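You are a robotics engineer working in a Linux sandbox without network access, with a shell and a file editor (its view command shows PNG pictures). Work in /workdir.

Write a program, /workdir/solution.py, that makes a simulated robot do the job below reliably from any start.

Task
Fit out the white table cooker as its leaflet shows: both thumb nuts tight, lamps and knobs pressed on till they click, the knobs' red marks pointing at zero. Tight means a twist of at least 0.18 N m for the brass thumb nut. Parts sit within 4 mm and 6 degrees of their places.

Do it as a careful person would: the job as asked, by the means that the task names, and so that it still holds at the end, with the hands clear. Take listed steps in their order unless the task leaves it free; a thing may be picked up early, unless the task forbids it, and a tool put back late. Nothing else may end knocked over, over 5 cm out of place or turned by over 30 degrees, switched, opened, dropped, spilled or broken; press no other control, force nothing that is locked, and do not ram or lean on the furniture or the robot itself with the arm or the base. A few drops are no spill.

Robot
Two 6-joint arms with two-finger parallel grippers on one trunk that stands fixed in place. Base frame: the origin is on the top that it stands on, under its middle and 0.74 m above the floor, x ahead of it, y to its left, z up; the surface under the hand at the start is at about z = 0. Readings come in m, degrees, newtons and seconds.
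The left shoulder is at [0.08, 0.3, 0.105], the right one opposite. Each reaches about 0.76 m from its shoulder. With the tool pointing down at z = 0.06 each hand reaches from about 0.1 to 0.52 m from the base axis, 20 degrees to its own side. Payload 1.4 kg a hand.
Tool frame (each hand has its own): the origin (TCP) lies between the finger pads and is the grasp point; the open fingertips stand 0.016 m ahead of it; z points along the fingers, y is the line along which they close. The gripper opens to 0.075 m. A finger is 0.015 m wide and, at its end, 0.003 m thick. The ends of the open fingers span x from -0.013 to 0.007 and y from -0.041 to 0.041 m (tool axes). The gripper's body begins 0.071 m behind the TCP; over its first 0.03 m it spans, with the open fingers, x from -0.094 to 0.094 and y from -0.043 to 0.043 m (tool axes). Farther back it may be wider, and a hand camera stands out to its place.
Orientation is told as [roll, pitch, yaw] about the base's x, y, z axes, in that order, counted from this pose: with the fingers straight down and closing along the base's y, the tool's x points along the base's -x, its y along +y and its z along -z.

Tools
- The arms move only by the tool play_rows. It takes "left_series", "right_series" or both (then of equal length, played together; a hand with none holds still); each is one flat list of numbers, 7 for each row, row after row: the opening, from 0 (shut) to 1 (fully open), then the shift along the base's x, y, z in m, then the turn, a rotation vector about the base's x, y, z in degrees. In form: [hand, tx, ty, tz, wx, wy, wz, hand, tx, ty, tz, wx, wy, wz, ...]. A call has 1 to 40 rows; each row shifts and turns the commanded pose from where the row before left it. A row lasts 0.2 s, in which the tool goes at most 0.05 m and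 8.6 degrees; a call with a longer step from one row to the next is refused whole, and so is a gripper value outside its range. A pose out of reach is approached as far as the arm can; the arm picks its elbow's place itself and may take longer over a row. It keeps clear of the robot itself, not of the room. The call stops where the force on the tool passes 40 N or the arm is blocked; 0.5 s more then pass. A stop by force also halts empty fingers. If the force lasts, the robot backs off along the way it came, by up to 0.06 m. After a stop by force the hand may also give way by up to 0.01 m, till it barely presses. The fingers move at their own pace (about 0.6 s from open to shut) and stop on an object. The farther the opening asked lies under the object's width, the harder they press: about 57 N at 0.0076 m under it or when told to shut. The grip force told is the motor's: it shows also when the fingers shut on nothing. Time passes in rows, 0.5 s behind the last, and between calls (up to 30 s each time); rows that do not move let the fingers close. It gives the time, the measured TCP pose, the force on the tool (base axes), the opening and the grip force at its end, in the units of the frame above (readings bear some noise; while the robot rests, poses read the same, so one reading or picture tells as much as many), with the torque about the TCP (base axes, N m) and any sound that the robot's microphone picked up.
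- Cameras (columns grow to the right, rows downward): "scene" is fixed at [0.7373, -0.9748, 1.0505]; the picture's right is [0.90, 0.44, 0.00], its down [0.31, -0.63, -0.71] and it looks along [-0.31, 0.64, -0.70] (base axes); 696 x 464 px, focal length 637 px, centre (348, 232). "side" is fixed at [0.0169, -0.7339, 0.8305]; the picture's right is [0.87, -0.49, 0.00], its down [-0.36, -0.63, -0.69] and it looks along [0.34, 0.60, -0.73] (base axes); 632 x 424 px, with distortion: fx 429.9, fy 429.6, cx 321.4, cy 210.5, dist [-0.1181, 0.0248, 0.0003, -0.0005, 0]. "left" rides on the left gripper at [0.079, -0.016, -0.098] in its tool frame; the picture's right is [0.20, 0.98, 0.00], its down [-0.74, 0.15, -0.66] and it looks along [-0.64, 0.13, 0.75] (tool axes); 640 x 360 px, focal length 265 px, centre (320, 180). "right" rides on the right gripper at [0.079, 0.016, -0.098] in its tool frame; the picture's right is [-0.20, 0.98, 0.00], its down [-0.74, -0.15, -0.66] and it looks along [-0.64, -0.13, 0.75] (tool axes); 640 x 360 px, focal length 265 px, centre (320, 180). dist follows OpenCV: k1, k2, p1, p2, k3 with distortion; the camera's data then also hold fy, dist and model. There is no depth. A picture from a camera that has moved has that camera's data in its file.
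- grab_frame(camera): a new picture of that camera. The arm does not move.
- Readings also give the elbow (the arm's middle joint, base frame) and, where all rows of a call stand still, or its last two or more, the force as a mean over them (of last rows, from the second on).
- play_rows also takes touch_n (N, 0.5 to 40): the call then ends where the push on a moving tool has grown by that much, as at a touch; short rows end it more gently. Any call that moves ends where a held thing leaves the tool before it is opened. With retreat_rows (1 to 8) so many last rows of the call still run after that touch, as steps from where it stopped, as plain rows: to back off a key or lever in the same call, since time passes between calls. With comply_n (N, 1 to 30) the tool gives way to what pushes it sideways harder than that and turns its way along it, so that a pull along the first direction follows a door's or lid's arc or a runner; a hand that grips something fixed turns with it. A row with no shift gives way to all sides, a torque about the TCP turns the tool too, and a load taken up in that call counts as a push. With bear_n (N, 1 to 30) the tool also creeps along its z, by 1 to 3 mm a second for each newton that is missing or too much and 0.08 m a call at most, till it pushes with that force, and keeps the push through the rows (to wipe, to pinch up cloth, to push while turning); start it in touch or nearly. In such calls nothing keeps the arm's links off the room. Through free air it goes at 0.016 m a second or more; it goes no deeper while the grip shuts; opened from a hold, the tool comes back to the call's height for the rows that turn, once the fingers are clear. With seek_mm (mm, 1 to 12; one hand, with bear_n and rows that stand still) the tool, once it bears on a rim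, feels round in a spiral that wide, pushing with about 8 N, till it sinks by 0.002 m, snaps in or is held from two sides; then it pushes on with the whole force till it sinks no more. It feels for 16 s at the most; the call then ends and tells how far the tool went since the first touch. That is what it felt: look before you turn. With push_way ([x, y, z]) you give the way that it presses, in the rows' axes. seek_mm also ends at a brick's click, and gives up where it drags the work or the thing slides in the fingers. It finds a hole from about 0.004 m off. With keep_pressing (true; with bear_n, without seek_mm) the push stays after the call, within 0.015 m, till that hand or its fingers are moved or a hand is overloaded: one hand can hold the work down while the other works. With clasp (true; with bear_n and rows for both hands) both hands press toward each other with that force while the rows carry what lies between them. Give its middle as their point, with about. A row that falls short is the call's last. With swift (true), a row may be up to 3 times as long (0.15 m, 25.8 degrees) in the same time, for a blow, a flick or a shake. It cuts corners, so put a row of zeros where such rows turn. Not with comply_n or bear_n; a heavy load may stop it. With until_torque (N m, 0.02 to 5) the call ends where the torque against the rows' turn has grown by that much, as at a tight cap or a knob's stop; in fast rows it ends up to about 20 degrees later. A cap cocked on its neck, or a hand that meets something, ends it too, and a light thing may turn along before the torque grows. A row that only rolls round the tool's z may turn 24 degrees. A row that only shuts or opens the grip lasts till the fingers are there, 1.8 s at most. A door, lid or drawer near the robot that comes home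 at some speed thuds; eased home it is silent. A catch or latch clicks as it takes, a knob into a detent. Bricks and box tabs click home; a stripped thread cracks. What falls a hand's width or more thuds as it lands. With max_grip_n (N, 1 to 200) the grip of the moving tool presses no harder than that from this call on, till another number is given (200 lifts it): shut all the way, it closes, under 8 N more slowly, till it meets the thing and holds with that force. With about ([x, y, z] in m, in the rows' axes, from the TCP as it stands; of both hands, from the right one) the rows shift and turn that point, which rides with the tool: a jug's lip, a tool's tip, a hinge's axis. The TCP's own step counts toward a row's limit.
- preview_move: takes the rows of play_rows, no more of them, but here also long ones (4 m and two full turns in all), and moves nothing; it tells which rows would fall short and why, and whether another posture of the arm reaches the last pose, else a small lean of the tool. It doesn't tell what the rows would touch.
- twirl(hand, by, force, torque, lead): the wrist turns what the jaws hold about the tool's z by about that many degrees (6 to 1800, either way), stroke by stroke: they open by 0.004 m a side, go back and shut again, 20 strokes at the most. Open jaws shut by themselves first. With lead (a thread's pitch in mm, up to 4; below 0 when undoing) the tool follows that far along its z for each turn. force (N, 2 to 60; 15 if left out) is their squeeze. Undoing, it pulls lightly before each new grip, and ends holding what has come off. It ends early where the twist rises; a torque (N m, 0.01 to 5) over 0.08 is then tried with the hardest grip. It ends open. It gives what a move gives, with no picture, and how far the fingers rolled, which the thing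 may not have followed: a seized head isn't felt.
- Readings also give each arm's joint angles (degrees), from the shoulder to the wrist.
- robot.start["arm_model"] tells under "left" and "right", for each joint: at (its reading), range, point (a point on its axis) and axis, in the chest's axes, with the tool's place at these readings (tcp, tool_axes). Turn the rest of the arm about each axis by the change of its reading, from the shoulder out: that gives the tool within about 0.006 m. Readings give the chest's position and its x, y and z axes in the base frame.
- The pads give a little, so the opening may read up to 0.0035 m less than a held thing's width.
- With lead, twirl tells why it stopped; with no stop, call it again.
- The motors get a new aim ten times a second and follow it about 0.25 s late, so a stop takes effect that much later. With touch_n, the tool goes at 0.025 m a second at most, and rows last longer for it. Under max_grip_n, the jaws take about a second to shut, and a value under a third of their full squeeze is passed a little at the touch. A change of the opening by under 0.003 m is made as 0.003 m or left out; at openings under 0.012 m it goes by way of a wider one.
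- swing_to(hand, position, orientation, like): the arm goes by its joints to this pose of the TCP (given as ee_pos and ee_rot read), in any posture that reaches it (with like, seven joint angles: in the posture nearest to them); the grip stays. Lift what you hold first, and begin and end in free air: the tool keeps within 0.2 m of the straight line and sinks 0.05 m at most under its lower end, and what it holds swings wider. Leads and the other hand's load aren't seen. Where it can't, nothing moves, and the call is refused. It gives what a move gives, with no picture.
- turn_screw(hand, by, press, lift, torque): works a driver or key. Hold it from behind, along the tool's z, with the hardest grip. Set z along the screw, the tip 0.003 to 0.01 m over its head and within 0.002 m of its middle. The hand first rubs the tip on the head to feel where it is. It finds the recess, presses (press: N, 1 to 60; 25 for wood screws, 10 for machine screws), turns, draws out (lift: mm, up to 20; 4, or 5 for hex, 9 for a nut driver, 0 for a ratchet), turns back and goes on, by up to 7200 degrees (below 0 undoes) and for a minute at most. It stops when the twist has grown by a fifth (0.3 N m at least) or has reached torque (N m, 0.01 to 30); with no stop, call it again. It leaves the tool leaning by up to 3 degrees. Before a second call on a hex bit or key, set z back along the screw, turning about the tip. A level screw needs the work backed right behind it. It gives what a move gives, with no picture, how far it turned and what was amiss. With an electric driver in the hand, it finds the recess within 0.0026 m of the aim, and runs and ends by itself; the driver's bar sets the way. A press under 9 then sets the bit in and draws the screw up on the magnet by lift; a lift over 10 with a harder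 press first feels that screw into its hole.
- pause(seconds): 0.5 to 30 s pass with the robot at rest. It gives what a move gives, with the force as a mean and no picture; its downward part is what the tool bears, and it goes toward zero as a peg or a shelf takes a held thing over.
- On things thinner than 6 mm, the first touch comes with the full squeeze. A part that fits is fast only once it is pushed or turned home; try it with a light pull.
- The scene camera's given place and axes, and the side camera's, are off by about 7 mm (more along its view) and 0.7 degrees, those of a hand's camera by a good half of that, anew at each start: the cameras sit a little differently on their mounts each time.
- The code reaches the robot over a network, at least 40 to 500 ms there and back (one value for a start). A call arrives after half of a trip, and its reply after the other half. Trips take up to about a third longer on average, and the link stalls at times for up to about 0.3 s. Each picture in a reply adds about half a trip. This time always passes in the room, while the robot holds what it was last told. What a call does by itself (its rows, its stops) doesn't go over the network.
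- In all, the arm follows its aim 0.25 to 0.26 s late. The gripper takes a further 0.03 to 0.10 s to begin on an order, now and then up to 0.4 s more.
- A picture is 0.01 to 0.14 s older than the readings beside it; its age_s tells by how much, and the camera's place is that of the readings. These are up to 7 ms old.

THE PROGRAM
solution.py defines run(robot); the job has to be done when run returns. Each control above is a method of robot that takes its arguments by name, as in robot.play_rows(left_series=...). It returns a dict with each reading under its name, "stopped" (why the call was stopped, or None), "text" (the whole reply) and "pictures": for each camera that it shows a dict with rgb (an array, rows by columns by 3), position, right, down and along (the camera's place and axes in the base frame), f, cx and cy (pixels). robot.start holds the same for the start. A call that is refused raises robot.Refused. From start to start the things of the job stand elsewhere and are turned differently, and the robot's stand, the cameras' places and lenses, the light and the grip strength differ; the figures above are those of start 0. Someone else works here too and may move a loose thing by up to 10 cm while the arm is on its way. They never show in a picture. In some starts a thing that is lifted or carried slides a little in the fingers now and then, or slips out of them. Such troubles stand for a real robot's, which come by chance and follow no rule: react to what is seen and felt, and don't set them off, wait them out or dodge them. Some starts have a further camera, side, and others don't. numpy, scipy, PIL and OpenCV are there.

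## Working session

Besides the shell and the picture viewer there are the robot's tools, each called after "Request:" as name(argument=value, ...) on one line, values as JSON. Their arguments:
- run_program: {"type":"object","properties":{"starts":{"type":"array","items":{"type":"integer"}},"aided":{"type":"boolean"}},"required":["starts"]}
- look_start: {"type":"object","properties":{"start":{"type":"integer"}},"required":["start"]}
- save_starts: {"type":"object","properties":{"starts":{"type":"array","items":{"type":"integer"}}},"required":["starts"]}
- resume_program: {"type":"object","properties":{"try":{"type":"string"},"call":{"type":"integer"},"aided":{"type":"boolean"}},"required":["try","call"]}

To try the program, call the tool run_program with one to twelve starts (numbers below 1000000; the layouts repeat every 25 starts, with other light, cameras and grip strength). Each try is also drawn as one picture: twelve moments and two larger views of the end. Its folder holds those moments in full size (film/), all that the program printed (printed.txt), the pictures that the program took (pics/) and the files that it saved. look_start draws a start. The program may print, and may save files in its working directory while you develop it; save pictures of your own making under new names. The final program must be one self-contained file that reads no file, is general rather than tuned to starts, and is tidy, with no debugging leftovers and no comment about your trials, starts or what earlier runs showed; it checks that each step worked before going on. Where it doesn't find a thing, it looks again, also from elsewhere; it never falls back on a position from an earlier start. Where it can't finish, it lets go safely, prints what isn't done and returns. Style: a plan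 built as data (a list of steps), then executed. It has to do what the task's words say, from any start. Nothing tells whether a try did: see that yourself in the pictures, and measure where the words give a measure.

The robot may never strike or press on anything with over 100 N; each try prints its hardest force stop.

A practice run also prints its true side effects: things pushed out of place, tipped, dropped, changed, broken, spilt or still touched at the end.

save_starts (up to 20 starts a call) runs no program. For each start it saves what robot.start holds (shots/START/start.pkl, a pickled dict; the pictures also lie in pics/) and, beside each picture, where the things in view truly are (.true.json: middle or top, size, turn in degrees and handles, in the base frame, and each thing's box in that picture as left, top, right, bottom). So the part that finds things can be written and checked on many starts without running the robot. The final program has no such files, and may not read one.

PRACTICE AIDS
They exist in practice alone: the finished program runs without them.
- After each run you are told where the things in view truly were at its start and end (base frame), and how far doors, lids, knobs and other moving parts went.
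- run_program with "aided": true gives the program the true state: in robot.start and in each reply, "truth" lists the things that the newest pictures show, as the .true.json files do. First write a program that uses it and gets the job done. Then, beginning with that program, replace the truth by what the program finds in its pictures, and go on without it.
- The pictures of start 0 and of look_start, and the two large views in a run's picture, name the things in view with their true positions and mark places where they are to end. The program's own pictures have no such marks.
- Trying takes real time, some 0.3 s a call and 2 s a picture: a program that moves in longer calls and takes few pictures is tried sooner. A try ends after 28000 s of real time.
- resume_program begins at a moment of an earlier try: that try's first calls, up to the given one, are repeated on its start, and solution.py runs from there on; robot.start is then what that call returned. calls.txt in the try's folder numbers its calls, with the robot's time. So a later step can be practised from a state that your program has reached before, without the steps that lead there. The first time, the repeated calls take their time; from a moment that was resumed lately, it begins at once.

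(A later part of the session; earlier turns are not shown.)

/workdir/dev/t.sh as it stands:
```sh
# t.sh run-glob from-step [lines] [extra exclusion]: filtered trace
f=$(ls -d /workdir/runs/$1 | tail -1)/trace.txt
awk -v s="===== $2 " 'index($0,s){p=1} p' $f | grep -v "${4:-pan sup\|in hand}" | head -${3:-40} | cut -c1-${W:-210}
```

```bash
cd /workdir; W=170 sh dev/t.sh 030_start3 11 100 'pan sup\|marks\|track' | head -70; W=170 sh dev/t.sh 030_start3 14 50 'pan sup\|marks'; W=170 sh dev/t.sh 030_start5 14 24 'pan sup\|marks';  W=170 sh dev/t.sh 030_start131 9 24 'pan sup\|marks'; grep "40 N" runs/030_start131/trace.txt
```

```text
 358 ===== 11 fit right element try 1 t 617 real 1115
 358 plan element ['1.50 right', '-9.00 left'] tilt 0
 362 grip off [-1.0 1.2 -2.4 | 0.0 -0.1 0.1]
 364 grip off [-1.1 1.3 -2.4 | -0.3 -0.1 -0.1]
 365 width 12.9 of 14.0 force 57 [-0.6 1.0 -2.6 | -0.2 0.2 0.0]
 367 in hand 1 [0.5 -0.0 0.4 | -0.1 -0.2 -0.0]
 367 goal quality 1.5
 370 TEST DROP [ 0.367 -0.13   0.115]
 370 TROUBLE test drop 
 370 ===== 11 fit right element try 2 t 640 real 1146
 383 rescan [ 0.367 -0.13 ] missing [] ['#90', '#91', '#92', '#93', '#94', '#95']
 389 inspect element (np.float64(0.66), '[0.2 -0.3 -0.2 | -0.1 -0.2 -0.2]', array([-0.112, -0.071,  0.991])) ['#96', '#97', '#98']
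 389 plan element ['1.49 right', '1.45 left'] tilt 0
 392 grip off [1.0 -0.0 0.1 | 0.1 -0.1 0.4]
 393 width 13.3 of 14.0 force 57 [1.5 -0.5 0.9 | 0.3 0.2 0.2]
 395 in hand 1 [-1.2 -2.2 6.8 | 4.4 -0.9 0.7]
 395 goal quality 1.49
 397 in hand 1 [3.9 -1.6 6.2 | 3.7 -2.6 -2.4]
 399 dab 0 hover [-0.1  0.3  8.2] aim [0. 0.] landed [-3.4  0.9 -3.5] [ 0.1  1.1 -0.1] [0.1, -1.1, -1.7]
 401 in hand 1 [-2.5 -2.4 7.1 | 4.6 -2.0 0.6]
 401 seen [2.3 3.4 6.6 | -0.1 0.6 -3.2] high 7.7 early 0 
 403 dab 1 hover [1.  0.2 9. ] aim [-0.25  0.  ] landed [ 2.3  2.4 -1. ] [ 0.4  0.2 -0.2] [-1.2, -0.9, 0.8]
 405 dab 2 hover [2.  0.5 5.3] aim [-0.25 -0.25] landed [ 2.4  2.4 -0.7] [ 0.5 -0.1 -0.4] [-1.3, -1.0, 1.3]
 406 in hand 1 [13.4 -0.3 5.0 | 2.8 1.6 -9.4]
 406 seen [-11.3 -5.0 11.4 | -0.9 2.7 10.0] high 16.6 early 0 
 408 dab 3 hover [-3.   2.2  8.8] aim [0. 0.] landed [-3.3  0.3  0.1] [-0.5 -0.2  0.3] [-1.3, -1.7, 0.5]
 410 dab 4 hover [-2.1  0.4  6.8] aim [0.25 0.  ] landed [-3.3 -0.6  5. ] [-0.3 -0.4  0.5] [-2.5, -1.0, 2.9]
 411 in hand 1 [12.1 -0.6 4.3 | 2.6 1.7 -8.2]
 411 seen [-2.4 -1.3 16.8 | -0.1 -0.1 -0.8] high 17.0 early 0 
 413 dab 5 hover [-2.7 -0.4 11. ] aim [0.5  0.25] landed [-2.4  0.5  0. ] [-0.   0.7  0.2] [-0.9, -2.3, 0.8]
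 415 dab 6 hover [-2.5  1.1  5.6] aim [0.75 0.  ] landed [-3.   0.4  0.1] [-0.2  0.9  0.3] [-1.4, -2.4, 0.0]
 416 in hand 1 [11.0 0.3 1.9 | 0.8 -0.1 -7.9]
 416 seen [-2.2 0.4 13.7 | 2.2 0.4 -0.1] high 16.9 early 0 
 418 dab 7 hover [ 3.8 -2.  12. ] aim [1.25 0.  ] landed [ 3.6 -0.5 11.1] [0.4 0.2 0. ] [-4.3, -0.3, 7.4]
 421 dab 8 hover [ 4.  -2.1 15.1] aim [1.   0.25] landed [2.9 1.7 0.8] [ 0.5  2.8 -0. ] [-0.5, -1.3, 2.6]
 422 in hand 1 [1.4 -0.9 2.7 | 1.6 -1.9 -1.4]
 422 seen [10.9 6.7 11.9 | 1.4 1.4 -6.3] high 14.9 early 0 
 425 dab 9 hover [ 1.1 -0.8  9.2] aim [ 0.5  -0.25] landed [ 1.  -1.3 -0.7] [-0.6  0.3  0.1] [-2.5, -2.1, 3.2]
 428 dab 10 hover [ 1.6 -0.8  5.4] aim [0.75 0.5 ] landed [ 0.6 -0.7 -0.4] [-0.6  1.2  0.2] [-1.6, -1.3, 2.5]
 429 in hand 1 [11.6 -0.4 5.1 | 3.0 -2.4 -9.5]
 429 seen [-7.9 -6.0 7.3 | -2.0 -0.7 8.1] high 10.3 early 0 
 431 dab 11 hover [-2.4  0.5  6.3] aim [ 0.25 -0.5 ] landed [-2.5 -0.1  1.5] [0.2 0.3 0.3] [0.3, -0.9, 0.4]
 433 dab 12 hover [-3.  -0.9  6. ] aim [ 0.25 -0.5 ] landed [-3.5 -1.   0.4] [0.3 1.4 0.3] [-3.4, -1.8, -0.7]
 434 in hand 1 [2.9 -1.2 4.6 | 2.5 -2.9 -1.5]
 434 seen [5.1 1.4 12.3 | 1.4 1.9 -7.8] high 16.3 early 0 
 437 dab 13 hover [ 4.6 -0.6  8.4] aim [0.5 0.5] landed [-0.3 -1.5 -0.9] [0.  1.6 0.2] [-2.0, -1.1, 2.9]
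 439 dab 14 hover [ 0.8 -2.2  9.7] aim [0.5 1. ] landed [-1.1 -0.2  0.2] [1.1 2.1 0. ] [-1.5, -1.0, 2.3]
 440 in hand 1 [11.1 -0.3 3.9 | 2.4 -1.6 -9.3]
 440 seen [-9.3 -2.3 11.1 | 0.1 2.6 8.3] high 15.8 early 0 
 442 dab 15 hover [-1.   0.7 10.1] aim [ 0.25 -0.25] landed [-1.5  1.9  7. ] [ 0.5 -0.2  0.2] [-2.3, -1.0, 4.9]
 444 dab 16 hover [-1.3  1.2  8.5] aim [ 0.25 -0.5 ] landed [-1.5  1.6  7.8] [0.8 0.2 0.2] [-2.9, -0.5, 5.3]
 445 in hand 1 [6.1 -1.9 6.9 | 4.4 0.6 -3.2]
 445 seen [4.3 1.4 17.1 | -1.5 1.5 -6.4] high 20.2 early 0 
 448 dab 17 hover [3.5 1.3 5.6] aim [-0.5  0. ] landed [-1.3 -1.4 -3.1] [-0.2  1.1  0.1] [-2.0, -1.2, 3.7]
 450 seen [0.2 -1.6 7.2 | 0.5 -0.5 -0.3] high 8.2 early 0 
 452 dab 18 hover [4.  0.  7.7] aim [-0.25  0.5 ] landed [3.6 1.1 1.8] [-0.1 -0.8 -0. ] [-0.3, -1.5, 0.9]
 453 in hand 1 [0.3 -2.0 6.5 | 3.8 4.4 1.6]
 453 seen [8.7 4.1 13.7 | -1.4 3.1 -4.5] high 19.5 early 0 
 455 dab 19 hover [4.8 0.6 9.5] aim [-0.75 -1.25] landed [5.8 1.2 0.8] [ 0.6 -0.7 -0.5] [-0.9, -0.1, 2.0]
 457 dab 20 hover [ 5.5 -1.8  7.6] aim [-0.75 -1.25] landed [ 5.  -0.1  1.1] [ 0.7 -0.4 -0. ] [-0.3, -0.7, 3.1]
 458 in hand 1 [20.0 0.2 3.4 | 1.7 7.2 -12.0]
 458 seen [-12.3 -10.0 11.4 | -1.0 1.3 13.9] high 14.1 early 0 
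 460 dab 21 hover [-2.  -1.6 12.4] aim [0. 0.] landed [ 0.2 -1.8 10.3] [-0.2 -0.8  0.1] [-4.0, -0.9, 8.3]
 462 dab 22 hover [-1.5 -2.9 13.2] aim [0.  0.5] landed [ 1.1 -1.6 10.3] [-0.3 -0.6 -0.2] [-2.6, -1.2, 9.2]
 462 stopover [np.float64(1.0), np.float64(3.0)] [ 0.3   -0.316  0.007]
 473 inspect element (np.float64(0.67), '[1.6 -1.2 -0.3 | -0.4 -0.5 -6.3]', array([0.003, 0.   , 1.   ])) ['#117', '#118', '#119']
 479 rescan [ 0.323 -0.075] missing [] ['#120', '#121', '#122']
 479 TROUBLE the part does not go into its place 
 479 ===== 11 fit right element try 3 t 810 real 1525
 479 plan element ['-9.00 right', '1.49 left'] tilt 7
 548 ===== 14 fit control panel try 1 t 920 real 1707
 548 plan control panel ['0.81 right', '0.79 left'] tilt 8
 551 track control panel sup 0.92/0.92 n 334 mean 5.0 merit 1.41 moved [0.1 0.9 -0.2 | 0.1 0.2 -0.1] #152
 552 grip off [-0.5 -0.5 1.1 | 0.0 -0.1 0.2]
 553 width 55.5 of 56.0 force 57 [-0.2 -0.8 2.0 | 0.3 0.1 0.5]
 555 track control panel sup 0.90/0.23 n 238 mean 4.9 merit 1.37 moved [-0.5 0.9 0.0 | -0.0 1.2 0.8] #153
 555 in hand 1 [-0.9 0.5 0.1 | -1.3 -0.0 -0.6]
 555 goal quality 0.61
 558 TEST DROP [ 0.409 -0.021  0.115]
 558 TROUBLE test drop 
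 558 ===== 14 fit control panel try 2 t 940 real 1731
 571 rescan [ 0.409 -0.021] missing ['control panel'] ['#154', '#155', '#156', '#157', '#158', '#159']
 583 rescan [ 0.402 -0.337] missing ['control panel', 'thumb nut'] ['#160', '#161', '#162', '#163', '#164', '#165']
 596 rescan [0.402 0.383] missing ['control panel'] ['#166', '#167', '#168', '#169', '#170', '#171']
 609 rescan [ 0.402 -0.097] missing ['control panel'] ['#172', '#173', '#174', '#175', '#176', '#177']
 622 rescan [0.402 0.143] missing ['control panel'] ['#178', '#179', '#180', '#181', '#182', '#183']
 635 rescan [ 0.202 -0.337] missing ['control panel'] ['#184', '#185', '#186', '#187', '#188', '#189']
 648 rescan [0.202 0.383] missing ['control panel'] ['#190', '#191', '#192', '#193', '#194', '#195']
 661 rescan [ 0.202 -0.097] missing ['control panel'] ['#196', '#197', '#198', '#199', '#200', '#201']
 674 rescan [0.202 0.143] missing ['control panel'] ['#202', '#203', '#204', '#205', '#206', '#207']
 674 TROUBLE no control panel is to be found 
 674 ===== 14 fit control panel try 3 t 1151 real 1987
 687 rescan [ 0.402 -0.337] missing ['control panel', 'thumb nut'] ['#208', '#209', '#210', '#211', '#212', '#213']
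 700 rescan [0.402 0.383] missing ['control panel'] ['#214', '#215', '#216', '#217', '#218', '#219']
 713 rescan [ 0.402 -0.097] missing ['control panel'] ['#220', '#221', '#222', '#223', '#224', '#225']
 726 rescan [0.402 0.143] missing ['control panel'] ['#226', '#227', '#228', '#229', '#230', '#231']
 739 rescan [ 0.202 -0.337] missing ['control panel'] ['#232', '#233', '#234', '#235', '#236', '#237']
 752 rescan [0.202 0.383] missing ['control panel'] ['#238', '#239', '#240', '#241', '#242', '#243']
 765 rescan [ 0.202 -0.097] missing ['control panel'] ['#244', '#245', '#246', '#247', '#248', '#249']
 778 rescan [0.202 0.143] missing ['control panel'] ['#250', '#251', '#252', '#253', '#254', '#255']
 778 TROUBLE no control panel is to be found 
 778 ===== 14 fit control panel try 4 t 1346 real 2248
 791 rescan [ 0.402 -0.337] missing ['control panel', 'thumb nut'] ['#256', '#257', '#258', '#259', '#260', '#261']
 804 rescan [0.402 0.383] missing ['control panel'] ['#262', '#263', '#264', '#265', '#266', '#267']
 817 rescan [ 0.402 -0.097] missing ['control panel'] ['#268', '#269', '#270', '#271', '#272', '#273']
 830 rescan [0.402 0.143] missing ['control panel'] ['#274', '#275', '#276', '#277', '#278', '#279']
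 843 rescan [ 0.202 -0.337] missing ['control panel'] ['#280', '#281', '#282', '#283', '#284', '#285']
 856 rescan [0.202 0.383] missing ['control panel'] ['#286', '#287', '#288', '#289', '#290', '#291']
 869 rescan [ 0.202 -0.097] missing ['control panel'] ['#292', '#293', '#294', '#295', '#296', '#297']
 882 rescan [0.202 0.143] missing ['control panel'] ['#298', '#299', '#300', '#301', '#302', '#303']
 882 TROUBLE no control panel is to be found 
 882 ===== 14 fit control panel try 5 t 1543 real 2499
 895 rescan [ 0.402 -0.337] missing ['control panel', 'thumb nut'] ['#304', '#305', '#306', '#307', '#308', '#309']
 908 rescan [0.402 0.383] missing ['control panel'] ['#310', '#311', '#312', '#313', '#314', '#315']
 921 rescan [ 0.402 -0.097] missing ['control panel'] ['#316', '#317', '#318', '#319', '#320', '#321']
 934 rescan [0.402 0.143] missing ['control panel'] ['#322', '#323', '#324', '#325', '#326', '#327']
 947 rescan [ 0.202 -0.337] missing ['control panel'] ['#328', '#329', '#330', '#331', '#332', '#333']
 960 rescan [0.202 0.383] missing ['control panel'] ['#334', '#335', '#336', '#337', '#338', '#339']
 973 rescan [ 0.202 -0.097] missing ['control panel'] ['#340', '#341', '#342', '#343', '#344', '#345']
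 986 rescan [0.202 0.143] missing ['control panel'] ['#346', '#347', '#348', '#349', '#350', '#351']
 457 ===== 14 fit control panel try 1 t 824 real 1381
 457 plan control panel ['0.90 right', '0.79 left'] tilt 8
 460 track control panel sup 0.90/0.89 n 352 mean 5.0 merit 1.37 moved [1.0 2.2 0.2 | 0.4 0.2 0.0] #141
 461 grip off [-0.8 -0.7 0.7 | 0.2 -0.2 0.1]
 462 width 55.4 of 56.0 force 51 [-0.8 -0.6 0.9 | 0.2 -0.1 0.1]
 464 track control panel sup 0.95/0.24 n 243 mean 4.9 merit 1.41 moved [-0.0 0.3 0.7 | 0.1 1.6 0.3] #142
 464 in hand 1 [-0.4 -0.0 -0.7 | -1.6 -0.1 -0.1]
 464 goal quality 0.99
 467 TEST DROP [ 0.217 -0.047  0.1  ]
 467 TROUBLE test drop 
 467 ===== 14 fit control panel try 2 t 843 real 1408
 480 rescan [ 0.217 -0.047] missing ['control panel', 'thumb nut', 'orange lamp'] ['#143', '#144', '#145', '#146', '#147', '#148']
 492 rescan [ 0.401 -0.359] missing ['control panel', 'thumb nut'] ['#149', '#150', '#151', '#152', '#153', '#154']
 505 rescan [0.401 0.361] missing ['control panel'] ['#155', '#156', '#157', '#158', '#159', '#160']
 518 rescan [ 0.401 -0.119] missing ['control panel', 'thumb nut'] ['#161', '#162', '#163', '#164', '#165', '#166']
 531 rescan [0.401 0.121] missing ['control panel', 'thumb nut'] ['#167', '#168', '#169', '#170', '#171', '#172']
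 544 rescan [ 0.201 -0.359] missing ['control panel', 'thumb nut'] ['#173', '#174', '#175', '#176', '#177', '#178']
 557 rescan [0.201 0.361] missing ['control panel', 'thumb nut'] ['#179', '#180', '#181', '#182', '#183', '#184']
 570 rescan [ 0.201 -0.119] missing ['control panel', 'thumb nut'] ['#185', '#186', '#187', '#188', '#189', '#190']
 583 rescan [0.201 0.121] missing ['thumb nut'] ['#191', '#192', '#193', '#194', '#195', '#196']
 590 inspect control panel (np.float64(0.79), '[-0.0 -0.0 -0.9 | 0.3 -0.7 0.1]', array([0.596, 0.001, 0.803])) ['#197', '#198', '#199']
 590 plan control panel ['-9.12 right', '-9.12 left'] tilt 37
 596 inspect control panel (np.float64(0.79), '[0.3 0.1 0.3 | -0.0 -0.1 0.0]', array([0.597, 0.001, 0.802])) ['#200', '#201', '#202']
 596 TROUBLE there is no room to take the control panel 
 301 ===== 9 fit left regulator try 1 t 580 real 927
 307 inspect energy regulator (np.float64(0.66), '[0.3 0.2 1.8 | 0.2 0.1 0.2]', array([ 0.011, -0.245,  0.97 ])) ['#72', '#73', '#74']
 307 plan energy regulator ['-9.00 right', '1.18 left'] tilt 27
 309 track energy regulator sup 0.76/0.25 n 216 mean 2.4 merit 0.98 moved [-0.4 0.7 -0.3 | -0.0 0.2 -0.4] #75
 310 grip off [2.3 2.2 -1.5 | -0.3 -0.5 -0.5]
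 312 grip off [2.0 3.2 -1.8 | -0.1 0.1 -0.5]
 314 grip off [3.8 3.4 -0.3 | -0.1 -0.1 -0.5]
 315 TROUBLE the fingers do not get down round the energy regulator 
 315 ===== 9 fit left regulator try 2 t 605 real 957
 321 inspect energy regulator (np.float64(0.79), '[0.2 0.2 -0.6 | 0.0 -1.0 -0.1]', array([ 0.024, -0.239,  0.971])) ['#76', '#77', '#78']
 321 plan energy regulator ['-9.00 right', '1.03 left'] tilt 27
 323 track energy regulator sup 0.75/0.24 n 222 mean 2.4 merit 0.97 moved [0.4 -0.7 -0.1 | -0.1 0.3 0.3] #79
 324 grip off [0.3 1.4 -3.0 | -0.5 -0.7 -0.3]
 326 grip off [0.4 2.6 -2.3 | -0.1 -0.3 -0.1]
 327 width 41.7 of 42.0 force 27 [1.2 2.8 -1.4 | -0.1 -0.3 -0.5]
 329 track energy regulator sup 0.86/0.86 n 182 mean 1.7 merit 1.03 moved [-0.6 0.5 0.3 | 0.7 0.7 -0.6] #80
 329 in hand 1 [0.5 0.1 -0.6 | -0.2 1.0 0.5]
 329 goal quality 1.17
 331 track energy regulator sup 0.77/0.78 n 173 mean 1.8 merit 0.96 moved [-0.4 0.3 0.1 | 0.7 0.4 -0.2] #81
 331 in hand 1 [0.3 0.3 -0.2 | -0.6 0.4 0.5]
 335 dab 0 hover [-1.9 -3.7  9.4] aim [0. 0.] landed [ 1.  -0.7  0.5] [ 1.  -0.8  0.3] [-1.7, 1.3, 1.7]
 336 track energy regulator sup 0.69/0.70 n 172 mean 1.5 merit 0.84 moved [-0.1 0.4 -0.0 | 0.9 0.1 0.0] #82
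 336 in hand 1 [0.1 0.4 0.0 | -0.8 0.1 0.3]
 336 seen [1.8 -0.2 6.7 | 1.0 -1.2 0.5] high 7.4 early 2 
```

```bash
cd /workdir && ls && wc -l src/*.py && cat dev/cfg.json && cat src/k_job.py
```

```text
dev
pics
runs
shots
solution.py
src
start0
v
vz.py
    96 src/a_base.py
   149 src/b_arm.py
   184 src/c_shape.py
   224 src/d_models.py
   191 src/e_vision.py
   374 src/f_world.py
   344 src/g_hand.py
   126 src/h_survey.py
   232 src/i_plan.py
   154 src/j_job.py
   469 src/k_job.py
  2543 total
{"cap": 2000, "drop": {"1": [["element", 0.45], ["control panel", 0.5]], "3": [["element", 0.7], ["control panel", 0.9]], "5": [["element", 0.95], ["control panel", 0.25]], "8": [["element", 0.3], ["element", 0.8]], "11": [["element", 0.6], ["control panel", 0.7]]}, "until": 15}

# ------------------------------------------------------------------------------------------------
# Taking things up and putting them down
# ------------------------------------------------------------------------------------------------

class Handler(Bench):

    def holder(self):
        return next((hand for hand in self.hands if hand.held), None)

    def recover(self):
        """After a trouble: frees fingers that grip a fitted part, and feels whether a carried one is still there."""
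        for hand in self.hands:
            if hand.held:
                hand.set_opening(0, max_grip_n=hand.held.kind.squeeze)
                if hand.width < 3 * MM:
                    thing, hand.held = hand.held, None
                    print(f"the {thing.kind.name} has slipped out of the {hand.name} hand")
                    self.rescan(hand.tool[:2, 3], (0.13, 0.13))
            elif hand.opening == 0 and hand.width > 4 * MM:
                self.let_go(hand, hand.width)

    def fetch(self, slot, goal, stopovers):
        """Takes up a part for a slot, first of all one that lies in the pan. Gives the hand that holds it."""
        def effort(thing):
            in_pan = np.all(np.abs(apply(inv(self.pan.pose), thing.middle)[:2]) < (0.14, 0.2))
            in_the_way = norm(thing.middle[:2] - goal[:2, 3]) < 2.5 * thing.kind.shape.reach
            return (norm(thing.middle - goal[:3, 3]) + (abs(thing.pose[2, 2]) < 0.99) + len(thing.failed_grasps)
                    - 1.5 * in_pan - 3 * (in_pan and in_the_way))

        thing = min(self.find(slot.kind), key=effort)
        if not thing.sure and abs(thing.pose[2, 2]) < 0.999:
            self.inspect(thing)
        planner = Planner(self.hands, slot, goal, Terrain(self.others(thing)))
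        score, hand, grasp, width, play = planner.pick(thing.pose, thing.failed_grasps, stopovers)
        if score < -2 or len(thing.failed_grasps) > 3:
            thing.failed_grasps = [np.eye(4)]
            if thing.sure and not thing.kind.mass:
                self.nudge(thing)
            self.inspect(thing)
            raise Trouble(f"there is no room to take the {thing.kind.name}")
        terrain = self.make_way(hand)
        hand.opening = min((width + 2 * play) / hand.FULL_WIDTH, 1.0)
        hand.travel(backed(thing.pose @ grasp, HOVER), terrain, 15 * MM)
        self.refresh(hand, thing)
        self.grip(hand, thing, grasp, width)
        return hand

    def touch(self, tips, terrain):
        """Brings shut fingertips over the first of some points, all of which they can reach. Gives hand and frame."""
        tools = np.array([fingers_down(tip, (0, -15, 15, -30)).reshape(-1, 4, 4) for tip in tips])
        quality = np.array([rate(hand, tools, 0, terrain, 0).min(0) - 0.4 * hand.arm.posture(tools[0])[:, 1]
                            for hand in self.hands])
        side, k = np.unravel_index(np.nanargmax(quality), quality.shape)
        if quality[side, k] < -2:
            raise Trouble("the fingertips cannot get there")
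        hand = self.hands[side]
        hand.opening = 0.0
        hand.travel(shift(z=20 * MM) @ tools[0, k], self.make_way(hand), 10 * MM)
        return hand, tools[0, k]

    def nudge(self, thing):
        """Drags a thing a little way into the open, with the shut fingertips on top of it."""
        terrain, feet = Terrain(self.others(thing)), apply(thing.pose, thing.kind.feet)
        home = np.array([0.35, 0.3 * np.sign(thing.middle[1]), 0])

        def crowding(step):
            in_the_way = max((terrain.height(feet + share * step) - feet[:, 2]).max() for share in (0.3, 0.6, 1))
            around = terrain.height(grid(thing.middle + step, (0.035, 0.035), 2 * MM)) - feet[:, 2].min()
            astray = norm(thing.middle + step - home)
            return 10 * max(in_the_way, 0) + np.abs(around).clip(0, 0.025).mean() + 0.03 * astray

        step = min((rot(EZ * angle * DEG) @ EX * 22 * MM for angle in range(0, 360, 15)), key=crowding)
        top = np.r_[thing.middle[:2], Terrain([thing]).wide[terrain.cell(thing.middle)]]
        hand, tool = self.touch([top, top + step], terrain)
        hand.move(tool, heed=0)
        hand.push(3)
        hand.follow(hand.line(hand.tool, shift(*step) @ hand.tool), 0.15, heed=0, bear=3)
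        hand.lift(HOVER)
        if TRACE: trace("nudged", thing.kind.name, step / MM)
        thing.pose = shift(*0.7 * step) @ thing.pose

    def refresh(self, hand, thing):
        """Takes a picture of a loose thing under the hand, and corrects its place by it."""
        others = self.others(thing)
        scene = Scene(hand.view(), others)
        firmness = firm_at(thing.kind, thing.pose, [3 * MM, 3 * MM, 0.3 * MM], [0.3 * DEG, 0.3 * DEG, 6 * DEG])
        fit = track(thing.kind, thing.pose, firmness, scene, others)
        if not fit or marks_belie(thing.kind, fit.pose, scene):
            self.inspect(thing)
            raise Trouble(f"the {thing.kind.name} lay otherwise than it had seemed")
        thing.pose = fit.pose

    def grip(self, hand, thing, grasp, width):
        """Comes down round a thing, shuts the fingers and lifts it."""
        tool = thing.pose @ grasp
        thing.failed_grasps.append(tool)
        thing.sure = False
        for attempt in range(3):
            near = backed(tool, 22 * MM)
            hand.follow([*hand.line(hand.tool, near, 2), *hand.line(near, tool)])
            if TRACE: trace("grip off", mmdeg(gap(inv(tool) @ hand.tool, np.eye(4))))
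            if np.all(np.abs((inv(tool) @ hand.tool)[:3, 3]) < (np.array([2, 2.5, 2]) + 0.5 * attempt) * MM):
                break
            hand.move(backed(hand.tool, HOVER), heed=0)
        else:
            raise Trouble(f"the fingers do not get down round the {thing.kind.name}")
        hand.set_opening(0, max_grip_n=thing.kind.squeeze)
        if TRACE: trace("width %.1f of %.1f force %.0f" % (hand.width / MM, width / MM, hand.reply[hand.name + "_grip_force"]), mmdeg(gap(inv(tool) @ hand.tool, np.eye(4))))
        if not -5 * MM < hand.width - width < 3 * MM:
            self.let_go(hand, max(width, hand.width))
            self.inspect(thing)
            raise Trouble(f"the fingers did not shut on the {thing.kind.name} as they should")
        off = gap(inv(tool) @ hand.tool, np.eye(4)) * [1, 0, 1, 0, 1, thing.kind.is_round]
        hand.held, hand.held_width = thing, hand.width
        hand.in_hand = hand.as_gripped = inv(grasp @ moved(np.eye(4), off))
        self.things.remove(thing)
        thing.failed_grasps.pop()
        hand.lift(HOVER)
        self.see_held(hand, hand.view())

    def see_held(self, hand, view):
        """Learns from a picture how the hand holds its part. Tells whether it was to be seen."""
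        kind, scene = hand.held.kind, Scene(view, self.things)
        pose = view.tool @ hand.as_gripped
        for looseness in (1, 3, 6):
            firmness = firm_in(view.tool, pose, np.array([1.5 * looseness, 0.4, looseness]) * MM,
                               np.array([1.5, 4 * looseness, 5 if kind.is_round else 1.5]) * DEG)
            fit = track(kind, pose, firmness, scene, self.things, expected=looseness == 1)
            if fit and (looseness == 1 or fit.merit > 0.5 and fit.count > 20):
                hand.in_hand = inv(view.tool) @ fit.pose
                if TRACE: trace("in hand", looseness, mmdeg(gap(hand.in_hand, hand.as_gripped)))
                if looseness > 1:
                    hand.as_gripped = hand.in_hand
                return True
        return False

    def let_go(self, hand, width):
        """Opens the fingers just enough and draws them away."""
        if hand.held:
            hand.held.pose = hand.tool @ hand.in_hand
            self.things.append(hand.held)
        hand.held = None
        hand.set_opening(width + 7 * MM)
        away = backed(hand.tool, HOVER)
        try:
            hand.move(away, last=0.25, heed=0)
        except Trouble:
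            hand.move(away, last=0.25, heed=0)

    def put_down(self, hand, planner):
        """Puts the part down where it can be taken in a better way, or else back where it was.

        One that has slid in the fingers may hang lower than is known, and is set down by feel.
        """
        thing, grasp = hand.held, inv(hand.in_hand)
        *_, rest, release = planner.stopover(hand, grasp[None], np.array([hand.width]), np.ones(1))
        if TRACE: trace("stopover", _[:2], rest is not None and rest[:3, 3])
        if rest is None:
            rest = release = thing.pose
        spare, by_feel = (thing.kind.height, {"touch_n": 8}) if hand.has_slid else (0, {})
        hand.travel(shift(z=15 * MM + spare) @ release @ grasp, self.make_way(hand), 15 * MM, 12 * MM + spare)
        with contextlib.suppress(Trouble):
            hand.move(shift(z=-2.5 * MM) @ release @ grasp, heed=0, **by_feel)
        self.let_go(hand, max(hand.width, hand.held_width))
        thing.pose, thing.sure = rest, True
        self.refresh(hand, thing)


# ------------------------------------------------------------------------------------------------
# The job
# ------------------------------------------------------------------------------------------------

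class Job(Handler):
    TRIES, DABS = 12, 32
    CLUTCH_GRIP, SEATED_TORQUE, TIGHT_TORQUE, WIDE = 13, 0.12, 0.48, 14 * MM
    PUSHES = (8, 0), (14, 0), (19, 0), (23, 0), (15, 3), (20, 5), (27, 0), (25, 6)

    def __init__(self, robot):
        super().__init__(robot)
        self.done, self.snaps_before = set(), 0

    @property
    def snaps(self):
        return sum(hand.snaps for hand in self.hands)

    def execute(self, plan):
        """Works on the first step that is not done, until all are or one has failed too often."""
        tries = collections.Counter()
        while self.open_steps(plan) and tries[self.open_steps(plan)[0]] < self.TRIES:
            step = action, *slots = self.open_steps(plan)[0]
            tries[step] += 1
            if TRACE: self.checkpoint(step, tries[step])
            try:
                self.recover()
                getattr(self, action)(*slots)
                self.done.add(step)
            except FAULTS as trouble:
                print(f"{describe(step)}: {trouble}")
                if TRACE: trace("TROUBLE", trouble, "" if isinstance(trouble, Trouble) else traceback.format_exc())

    def open_steps(self, plan):
        return [step for step in plan if step not in self.done]

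    def leave(self):
        """Puts down what is still held and takes both hands clear."""
        for _ in range(3):
            try:
                self.recover()
                hand = self.holder()
                if hand:
                    slot = next(slot for _, slot, *_ in PLAN if slot.kind is hand.held.kind)
                    self.put_down(hand, self.planner(slot))
                for hand in self.hands:
                    hand.park(Terrain(self.things))
                return
            except FAULTS as trouble:
                print(trouble)

    def part_in(self, slot):
        return next((thing for thing in self.things if slot and thing.slot is slot), None)

    def undo(self, slot, reason):
        """Counts a part as loose again, and its steps as not done."""
        thing = self.part_in(slot)
        thing.slot, thing.sure = None, False
        self.done = {step for step in self.done if slot not in step}
        self.inspect(thing)
        raise Trouble(f"the {slot.name} {reason}")

    def goal(self, slot):
        """A part's place, shifted along with the part that it goes on."""
        goal, host = self.pan.pose @ slot.place, self.part_in(slot.host)
        if host:
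            goal[:2, 3] = (host.pose @ inv(slot.host.place) @ slot.place)[:2, 3]
        return goal

    def planner(self, slot):
        return Planner(self.hands, slot, self.goal(slot), Terrain(self.things))

    def fit(self, slot):
        """Brings a part to its place, by way of the bench if it has to be held otherwise."""
        for stopovers in range(5):
            hand = self.holder() or self.fetch(slot, self.goal(slot), stopovers)
            planner = self.planner(slot)
            quality = planner.rate_goals(hand, inv(hand.in_hand)[None], hand.width)[:, 0]
            if TRACE: trace("goal quality", quality.max().round(2))
            if quality.max() > planner.enough - 0.4 * stopovers and not hand.has_slid:
                break
            self.put_down(hand, planner)
        else:
            raise Trouble("the part cannot be held as its place needs")
        thing, (early, same) = hand.held, planner.endings[quality.argmax()]
        thing.pose, hand.in_hand, hand.as_gripped = (T @ inv(same) for T in (thing.pose, hand.in_hand, hand.as_gripped))
        above = shift(z=slot.engage + 20 * MM) @ self.goal(slot)
        hand.travel(above @ inv(hand.in_hand), self.make_way(hand), 15 * MM)
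        self.snaps_before = self.snaps
        if not self.feel_in(hand, slot, early):
            thing.failed_grasps.append(thing.pose @ inv(hand.in_hand))
            self.put_down(hand, planner)
            self.inspect(thing)
            self.rescan(above[:2, 3], (0.08, 0.08), 3)
            raise Trouble("the part does not go into its place")
        self.let_go(hand, hand.width)
        thing.slot = slot
        self.confirm(slot, [hand.view()])

    def aim(self, hand, slot):
        """Takes a picture of the held part over its place, and gives the frame that the part is to reach."""
        view = hand.view()
        seen = self.sight_pan(view, [Thing(hand.held.kind, view.tool @ hand.in_hand)])
        self.see_held(hand, view)
        return seen @ self.goal(slot)

    def feel_in(self, hand, slot, early):
        """Dabs the held part at its place, here and there, until it goes in. Tells whether it did."""
        kind, goal = hand.held.kind, self.aim(hand, slot)
        landings, drift, blocked, depth = [], np.zeros(3), 0, slot.engage - early
        for count in range(self.DABS):
            tip, mouth = hand.in_hand[:3, 3], shift(z=slot.engage) @ goal
            offset = next_offset([apply(tool, tip) - mouth[:3, 3] for tool in landings], slot.play)
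            tool = shift(*offset - drift) @ mouth @ inv(hand.in_hand)
            away = apply(hand.tool, tip) - apply(tool, tip)
            if count == 0 or norm(away[:2]) > 4 * MM or away[2] < -3 * MM or norm(gap(hand.tool, tool)[3:5]) > 2 * DEG:
                hand.poise(tool, tip, 8 * MM)
                away[2] = 0
            hand.ease_off(tip, mouth[2, 3] + max(8 * MM, away[2] + 5 * MM))
            if TRACE: hover = apply(hand.tool, tip) - mouth[:3, 3]
            hand.dab(tool, tip, min(8 * MM, depth + 3 * MM), not kind.is_round or not kind.spins)
            rim = np.median([mouth[2, 3], *(apply(landing, tip)[2] for landing in landings)])
            if mouth[2, 3] - 3 * MM < apply(hand.tool, tip)[2] < rim - MM:
                hand.sink(tip, 4 * MM)
            landings.append(hand.tool)
            landed = apply(hand.tool, tip) - mouth[:3, 3]
            if TRACE: trace("dab", count, "hover", (hover / MM).round(1), "aim", offset[:2] / MM, "landed", (landed / MM).round(1), (gap(hand.tool, tool)[3:] / DEG).round(1), hand.reply[hand.name + "_contact_force"])
            passed, blocked = landed[2] < -3 * MM, blocked + (landed[2] > 5.5 * MM)
            if passed:
                hand.move(shift(*landed[:2], early - 2.5 * MM) @ goal @ inv(hand.in_hand), heed=0)
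            elif blocked > 4:
                break
            else:
                drift[:2] += (landed - offset)[:2].clip(-1.5 * MM, 1.5 * MM) * max(0.3, 1 / (count + 1.5))
            if passed or count % (2 if kind.mass else 6) == 0:
                goal = self.aim(hand, slot)
                high = (apply(hand.tool @ hand.in_hand, kind.feet) - apply(goal, kind.feet))[:, 2].max()
                if TRACE: trace("seen", mmdeg(gap(hand.tool @ hand.in_hand, goal)), "high %.1f early %.0f" % (high / MM, early / MM), "IN" * bool(high < early + depth / 2))
                if high < early + depth / 2:
                    return True
        return False

    def offset_in(self, slot, view, sunk):
        """How far from its place a view shows a fitted part; None if it does not show it there."""
        thing, seen = self.part_in(slot), self.sight_pan(view)
        others, goal = self.others(thing), seen @ shift(z=-sunk) @ self.goal(slot)
        spread = np.array([0.8, 0.8, 2] if slot.travel else [3, 3, 0.2]) * MM
        twist = (12 if thing.kind is KNOB else 4) * DEG
        scene = Scene(view, others)
        fit = track(thing.kind, goal, firm_at(thing.kind, goal, spread, [0.3 * DEG, 0.3 * DEG, twist]), scene, others)
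        if TRACE: trace("CHECK", slot.name, fit and mmdeg(gap(fit.pose, goal)))
        if not fit or thing.kind.mass and fit.support < 0.5 or marks_belie(thing.kind, fit.pose, scene):
            return None
        angle = mark_angle(view, fit.pose) if thing.kind is KNOB else 0.0
        if angle is None:
            return None
        fit.pose = fit.pose @ turn(EZ, angle)
        off = gap(fit.pose, goal)
        askew = abs(off[5]) > 5 * DEG and not (thing.kind.spins or slot.host)
        if norm(off[:2]) > 3 * MM or abs(off[2]) > 4 * MM or askew:
            return None
        thing.pose = inv(seen) @ fit.pose
        return off

    def confirm(self, slot, views, sunk=0.0):
        """Makes sure that a part sits in its slot, from these views or else from closer ones. Gives its offset."""
        points = apply(self.goal(slot), slot.kind.feet[::12] * [1, 1, 0] + slot.kind.height * EZ)
        for closer in (False, True):
            views = self.look(points, 3, max(0.11, slot.kind.shape.reach)) if closer else views
            offsets = [off for off in (self.offset_in(slot, view, sunk) for view in views) if off is not None]
            if len(offsets) > len(views) / 2 * bool(slot.kind.mass):
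                return np.median(offsets, 0)
        self.undo(slot, "does not sit in its place")

    def review(self, *slots):
        """Looks the fitted parts over once more."""
        for on_the_left in (False, True):
            own = [slot for slot in slots if (slot.place[1, 3] > 0) == on_the_left]
            views = self.look(np.array([apply(self.goal(slot), slot.kind.height * EZ) for slot in own]), 3, 0.14)
            for slot in own:
                self.confirm(slot, best_views(views, self.goal(slot)[:3, 3], 3, slot.kind.shape.reach), slot.travel)

    def press(self, slot):
        """Presses a part home with the shut fingertips, harder and harder and rocking it, until it snaps in."""
        thing = self.part_in(slot)
        for _ in range(2):
            top = apply(thing.pose, slot.kind.height * EZ)
            hand, tool = self.touch([top, top - 4 * MM * EZ], Terrain(self.others(thing)))
            tool = self.sight_pan(hand.view()) @ tool
            hand.move(shift(z=-2 * MM) @ tool, heed=0)
            for force, rocking in self.PUSHES:
                hand.push(force, rocking)
                if TRACE: trace("push", force, rocking, mmdeg(gap(hand.tool, tool)), hand.reply[hand.name + "_contact_force"])
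                if self.snaps > self.snaps_before:
                    break
            hand.push(1)
            hand.lift(HOVER)
            snapped = self.snaps > self.snaps_before
            self.confirm(slot, [hand.view()], slot.travel * snapped)
            if snapped:
                return
        self.undo(slot, "does not snap in")

    def straddle(self, slot, tip, share):
        """Lowers open fingers round a fitted round part, at some share of the longest stroke that turns it clockwise.

        Gives the hand and the postures of that stroke.
        """
        terrain, width = Terrain(self.others(self.part_in(slot))), slot.kind.widths[0]
        strokes = [(hand, tools[longest_run(rate(hand, tools, width, terrain, self.WIDE / 2, 10 * MM) > 0)])
                   for hand in self.hands for tools in fingers_down(tip, (0, -8, -16))]
        hand, tools = max(strokes, key=lambda stroke: len(stroke[1]) - 15 * tilt_of(stroke[1][:1]).sum())
        first = int(share * len(tools))
        hand.opening = (width + self.WIDE) / hand.FULL_WIDTH
        hand.travel(hand.arm.tool(hand.rise(tools[first], 25 * MM)[-1], hand.way), self.make_way(hand), 10 * MM)
        tools = self.sight_pan(hand.view()) @ tools
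        hand.move(tools[first])
        if TRACE: trace("straddle", hand.name, len(tools) * 5, "tilt %.0f" % (tilt_of(tools[0]) / DEG), mmdeg(gap(hand.tool, tools[first])))
        return hand, hand.arm.posture(tools, hand.way)

    def clasp(self, hand, slot, force):
        hand.set_opening(0, max_grip_n=force)
        if abs(hand.width - slot.kind.widths[0]) > 4 * MM:
            self.let_go(hand, slot.kind.widths[0])
            self.undo(slot, "is not between the fingers")

    def point(self, slot):
        """Turns a knob until its red mark points at zero."""
        for _ in range(5):
            off = self.confirm(slot, [], slot.travel * (("press", slot) in self.done))[5]
            if TRACE: trace("MARK OFF %.1f" % (off / DEG))
            if abs(off) < 2 * DEG:
                return
            axis = self.part_in(slot).pose[:3, 3]
            hand, _ = self.straddle(slot, axis + 6 * MM * EZ, 0.5)
            self.clasp(hand, slot, 15)
            if TRACE: before = hand.tool
            hand.twist(hand.tool, -off)
            if TRACE: trace("turned", mmdeg(gap(hand.tool, before)), hand.torque)
            self.let_go(hand, hand.width + 4 * MM)
        self.undo(slot, "does not point at zero")

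    def run_down(self, slot):
        """Spins a nut down its stud with a grip light enough to slip, until it resists early in a stroke."""
        hand, stroke = self.straddle(slot, apply(self.goal(slot), (6 * MM - slot.travel) * EZ), 0)
        width = slot.kind.widths[0]
        for _ in range(int(3600 * DEG / np.ptp(stroke[:, 5])) + 1):
            self.clasp(hand, slot, self.CLUTCH_GRIP)
            try:
                hand.follow(stroke, 1.25, heed=0, bear=2, until_torque=self.SEATED_TORQUE)
            except Trouble as stop:
                if "torque" not in str(stop):
                    raise
            reached = np.abs(stroke[:, 5] - hand.q[5]).argmin()
            if TRACE: trace("stroke", _, reached * 5, hand.reply["stopped"] and "STOP", hand.reply[hand.name + "_moment"], hand.reply[hand.name + "_contact_force"], mmdeg(gap(hand.tool, hand.arm.tool(stroke[reached], hand.way))))
            if abs(hand.q[5] - stroke[0, 5]) < 60 * DEG:
                break
            hand.set_opening(width + self.WIDE)
            hand.follow(stroke[reached::-1], 1.25)
        self.let_go(hand, width + 7 * MM)

    def tighten(self, slot):
        """Twists a seated nut with a hard grip, a little at a time, until it resists enough."""
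        hand, _ = self.straddle(slot, apply(self.goal(slot), (6 * MM - slot.travel) * EZ), 0.2)
        self.clasp(hand, slot, 200)
        start, angle = hand.tool, 0.0
        while angle < 64 * DEG and (angle < 8 * DEG or hand.torque < self.TIGHT_TORQUE):
            angle += 4 * DEG
            hand.twist(start, -angle)
            if TRACE: trace("twist", mmdeg(gap(hand.tool, start)), hand.reply[hand.name + "_moment"], hand.width)
        tight = hand.torque >= self.TIGHT_TORQUE
        hand.play([hand.idle])
        self.let_go(hand, slot.kind.widths[0] + 7 * MM)
        if not tight:
            self.done.discard(("run_down", slot))
            raise Trouble("the nut still turns")
        if self.confirm(slot, [], slot.travel)[2] > 2 * MM:
            raise Trouble("the nut is not down on the panel")


def describe(step):
    action, *slots = step
    return f"{action.replace('_', ' ')} {slots[0].name if len(slots) == 1 else 'the fitted parts'}"


def run(robot):
    job = Job(robot)
    for _ in range(3):
        try:
            job.survey()
            break
        except FAULTS as trouble:
            print(trouble)
    else:
        print("not done: the bench could not be surveyed, so nothing is fitted")
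        return
    job.execute(PLAN)
    job.leave()
    for step in job.open_steps(PLAN):
        print("not done:", describe(step))
```

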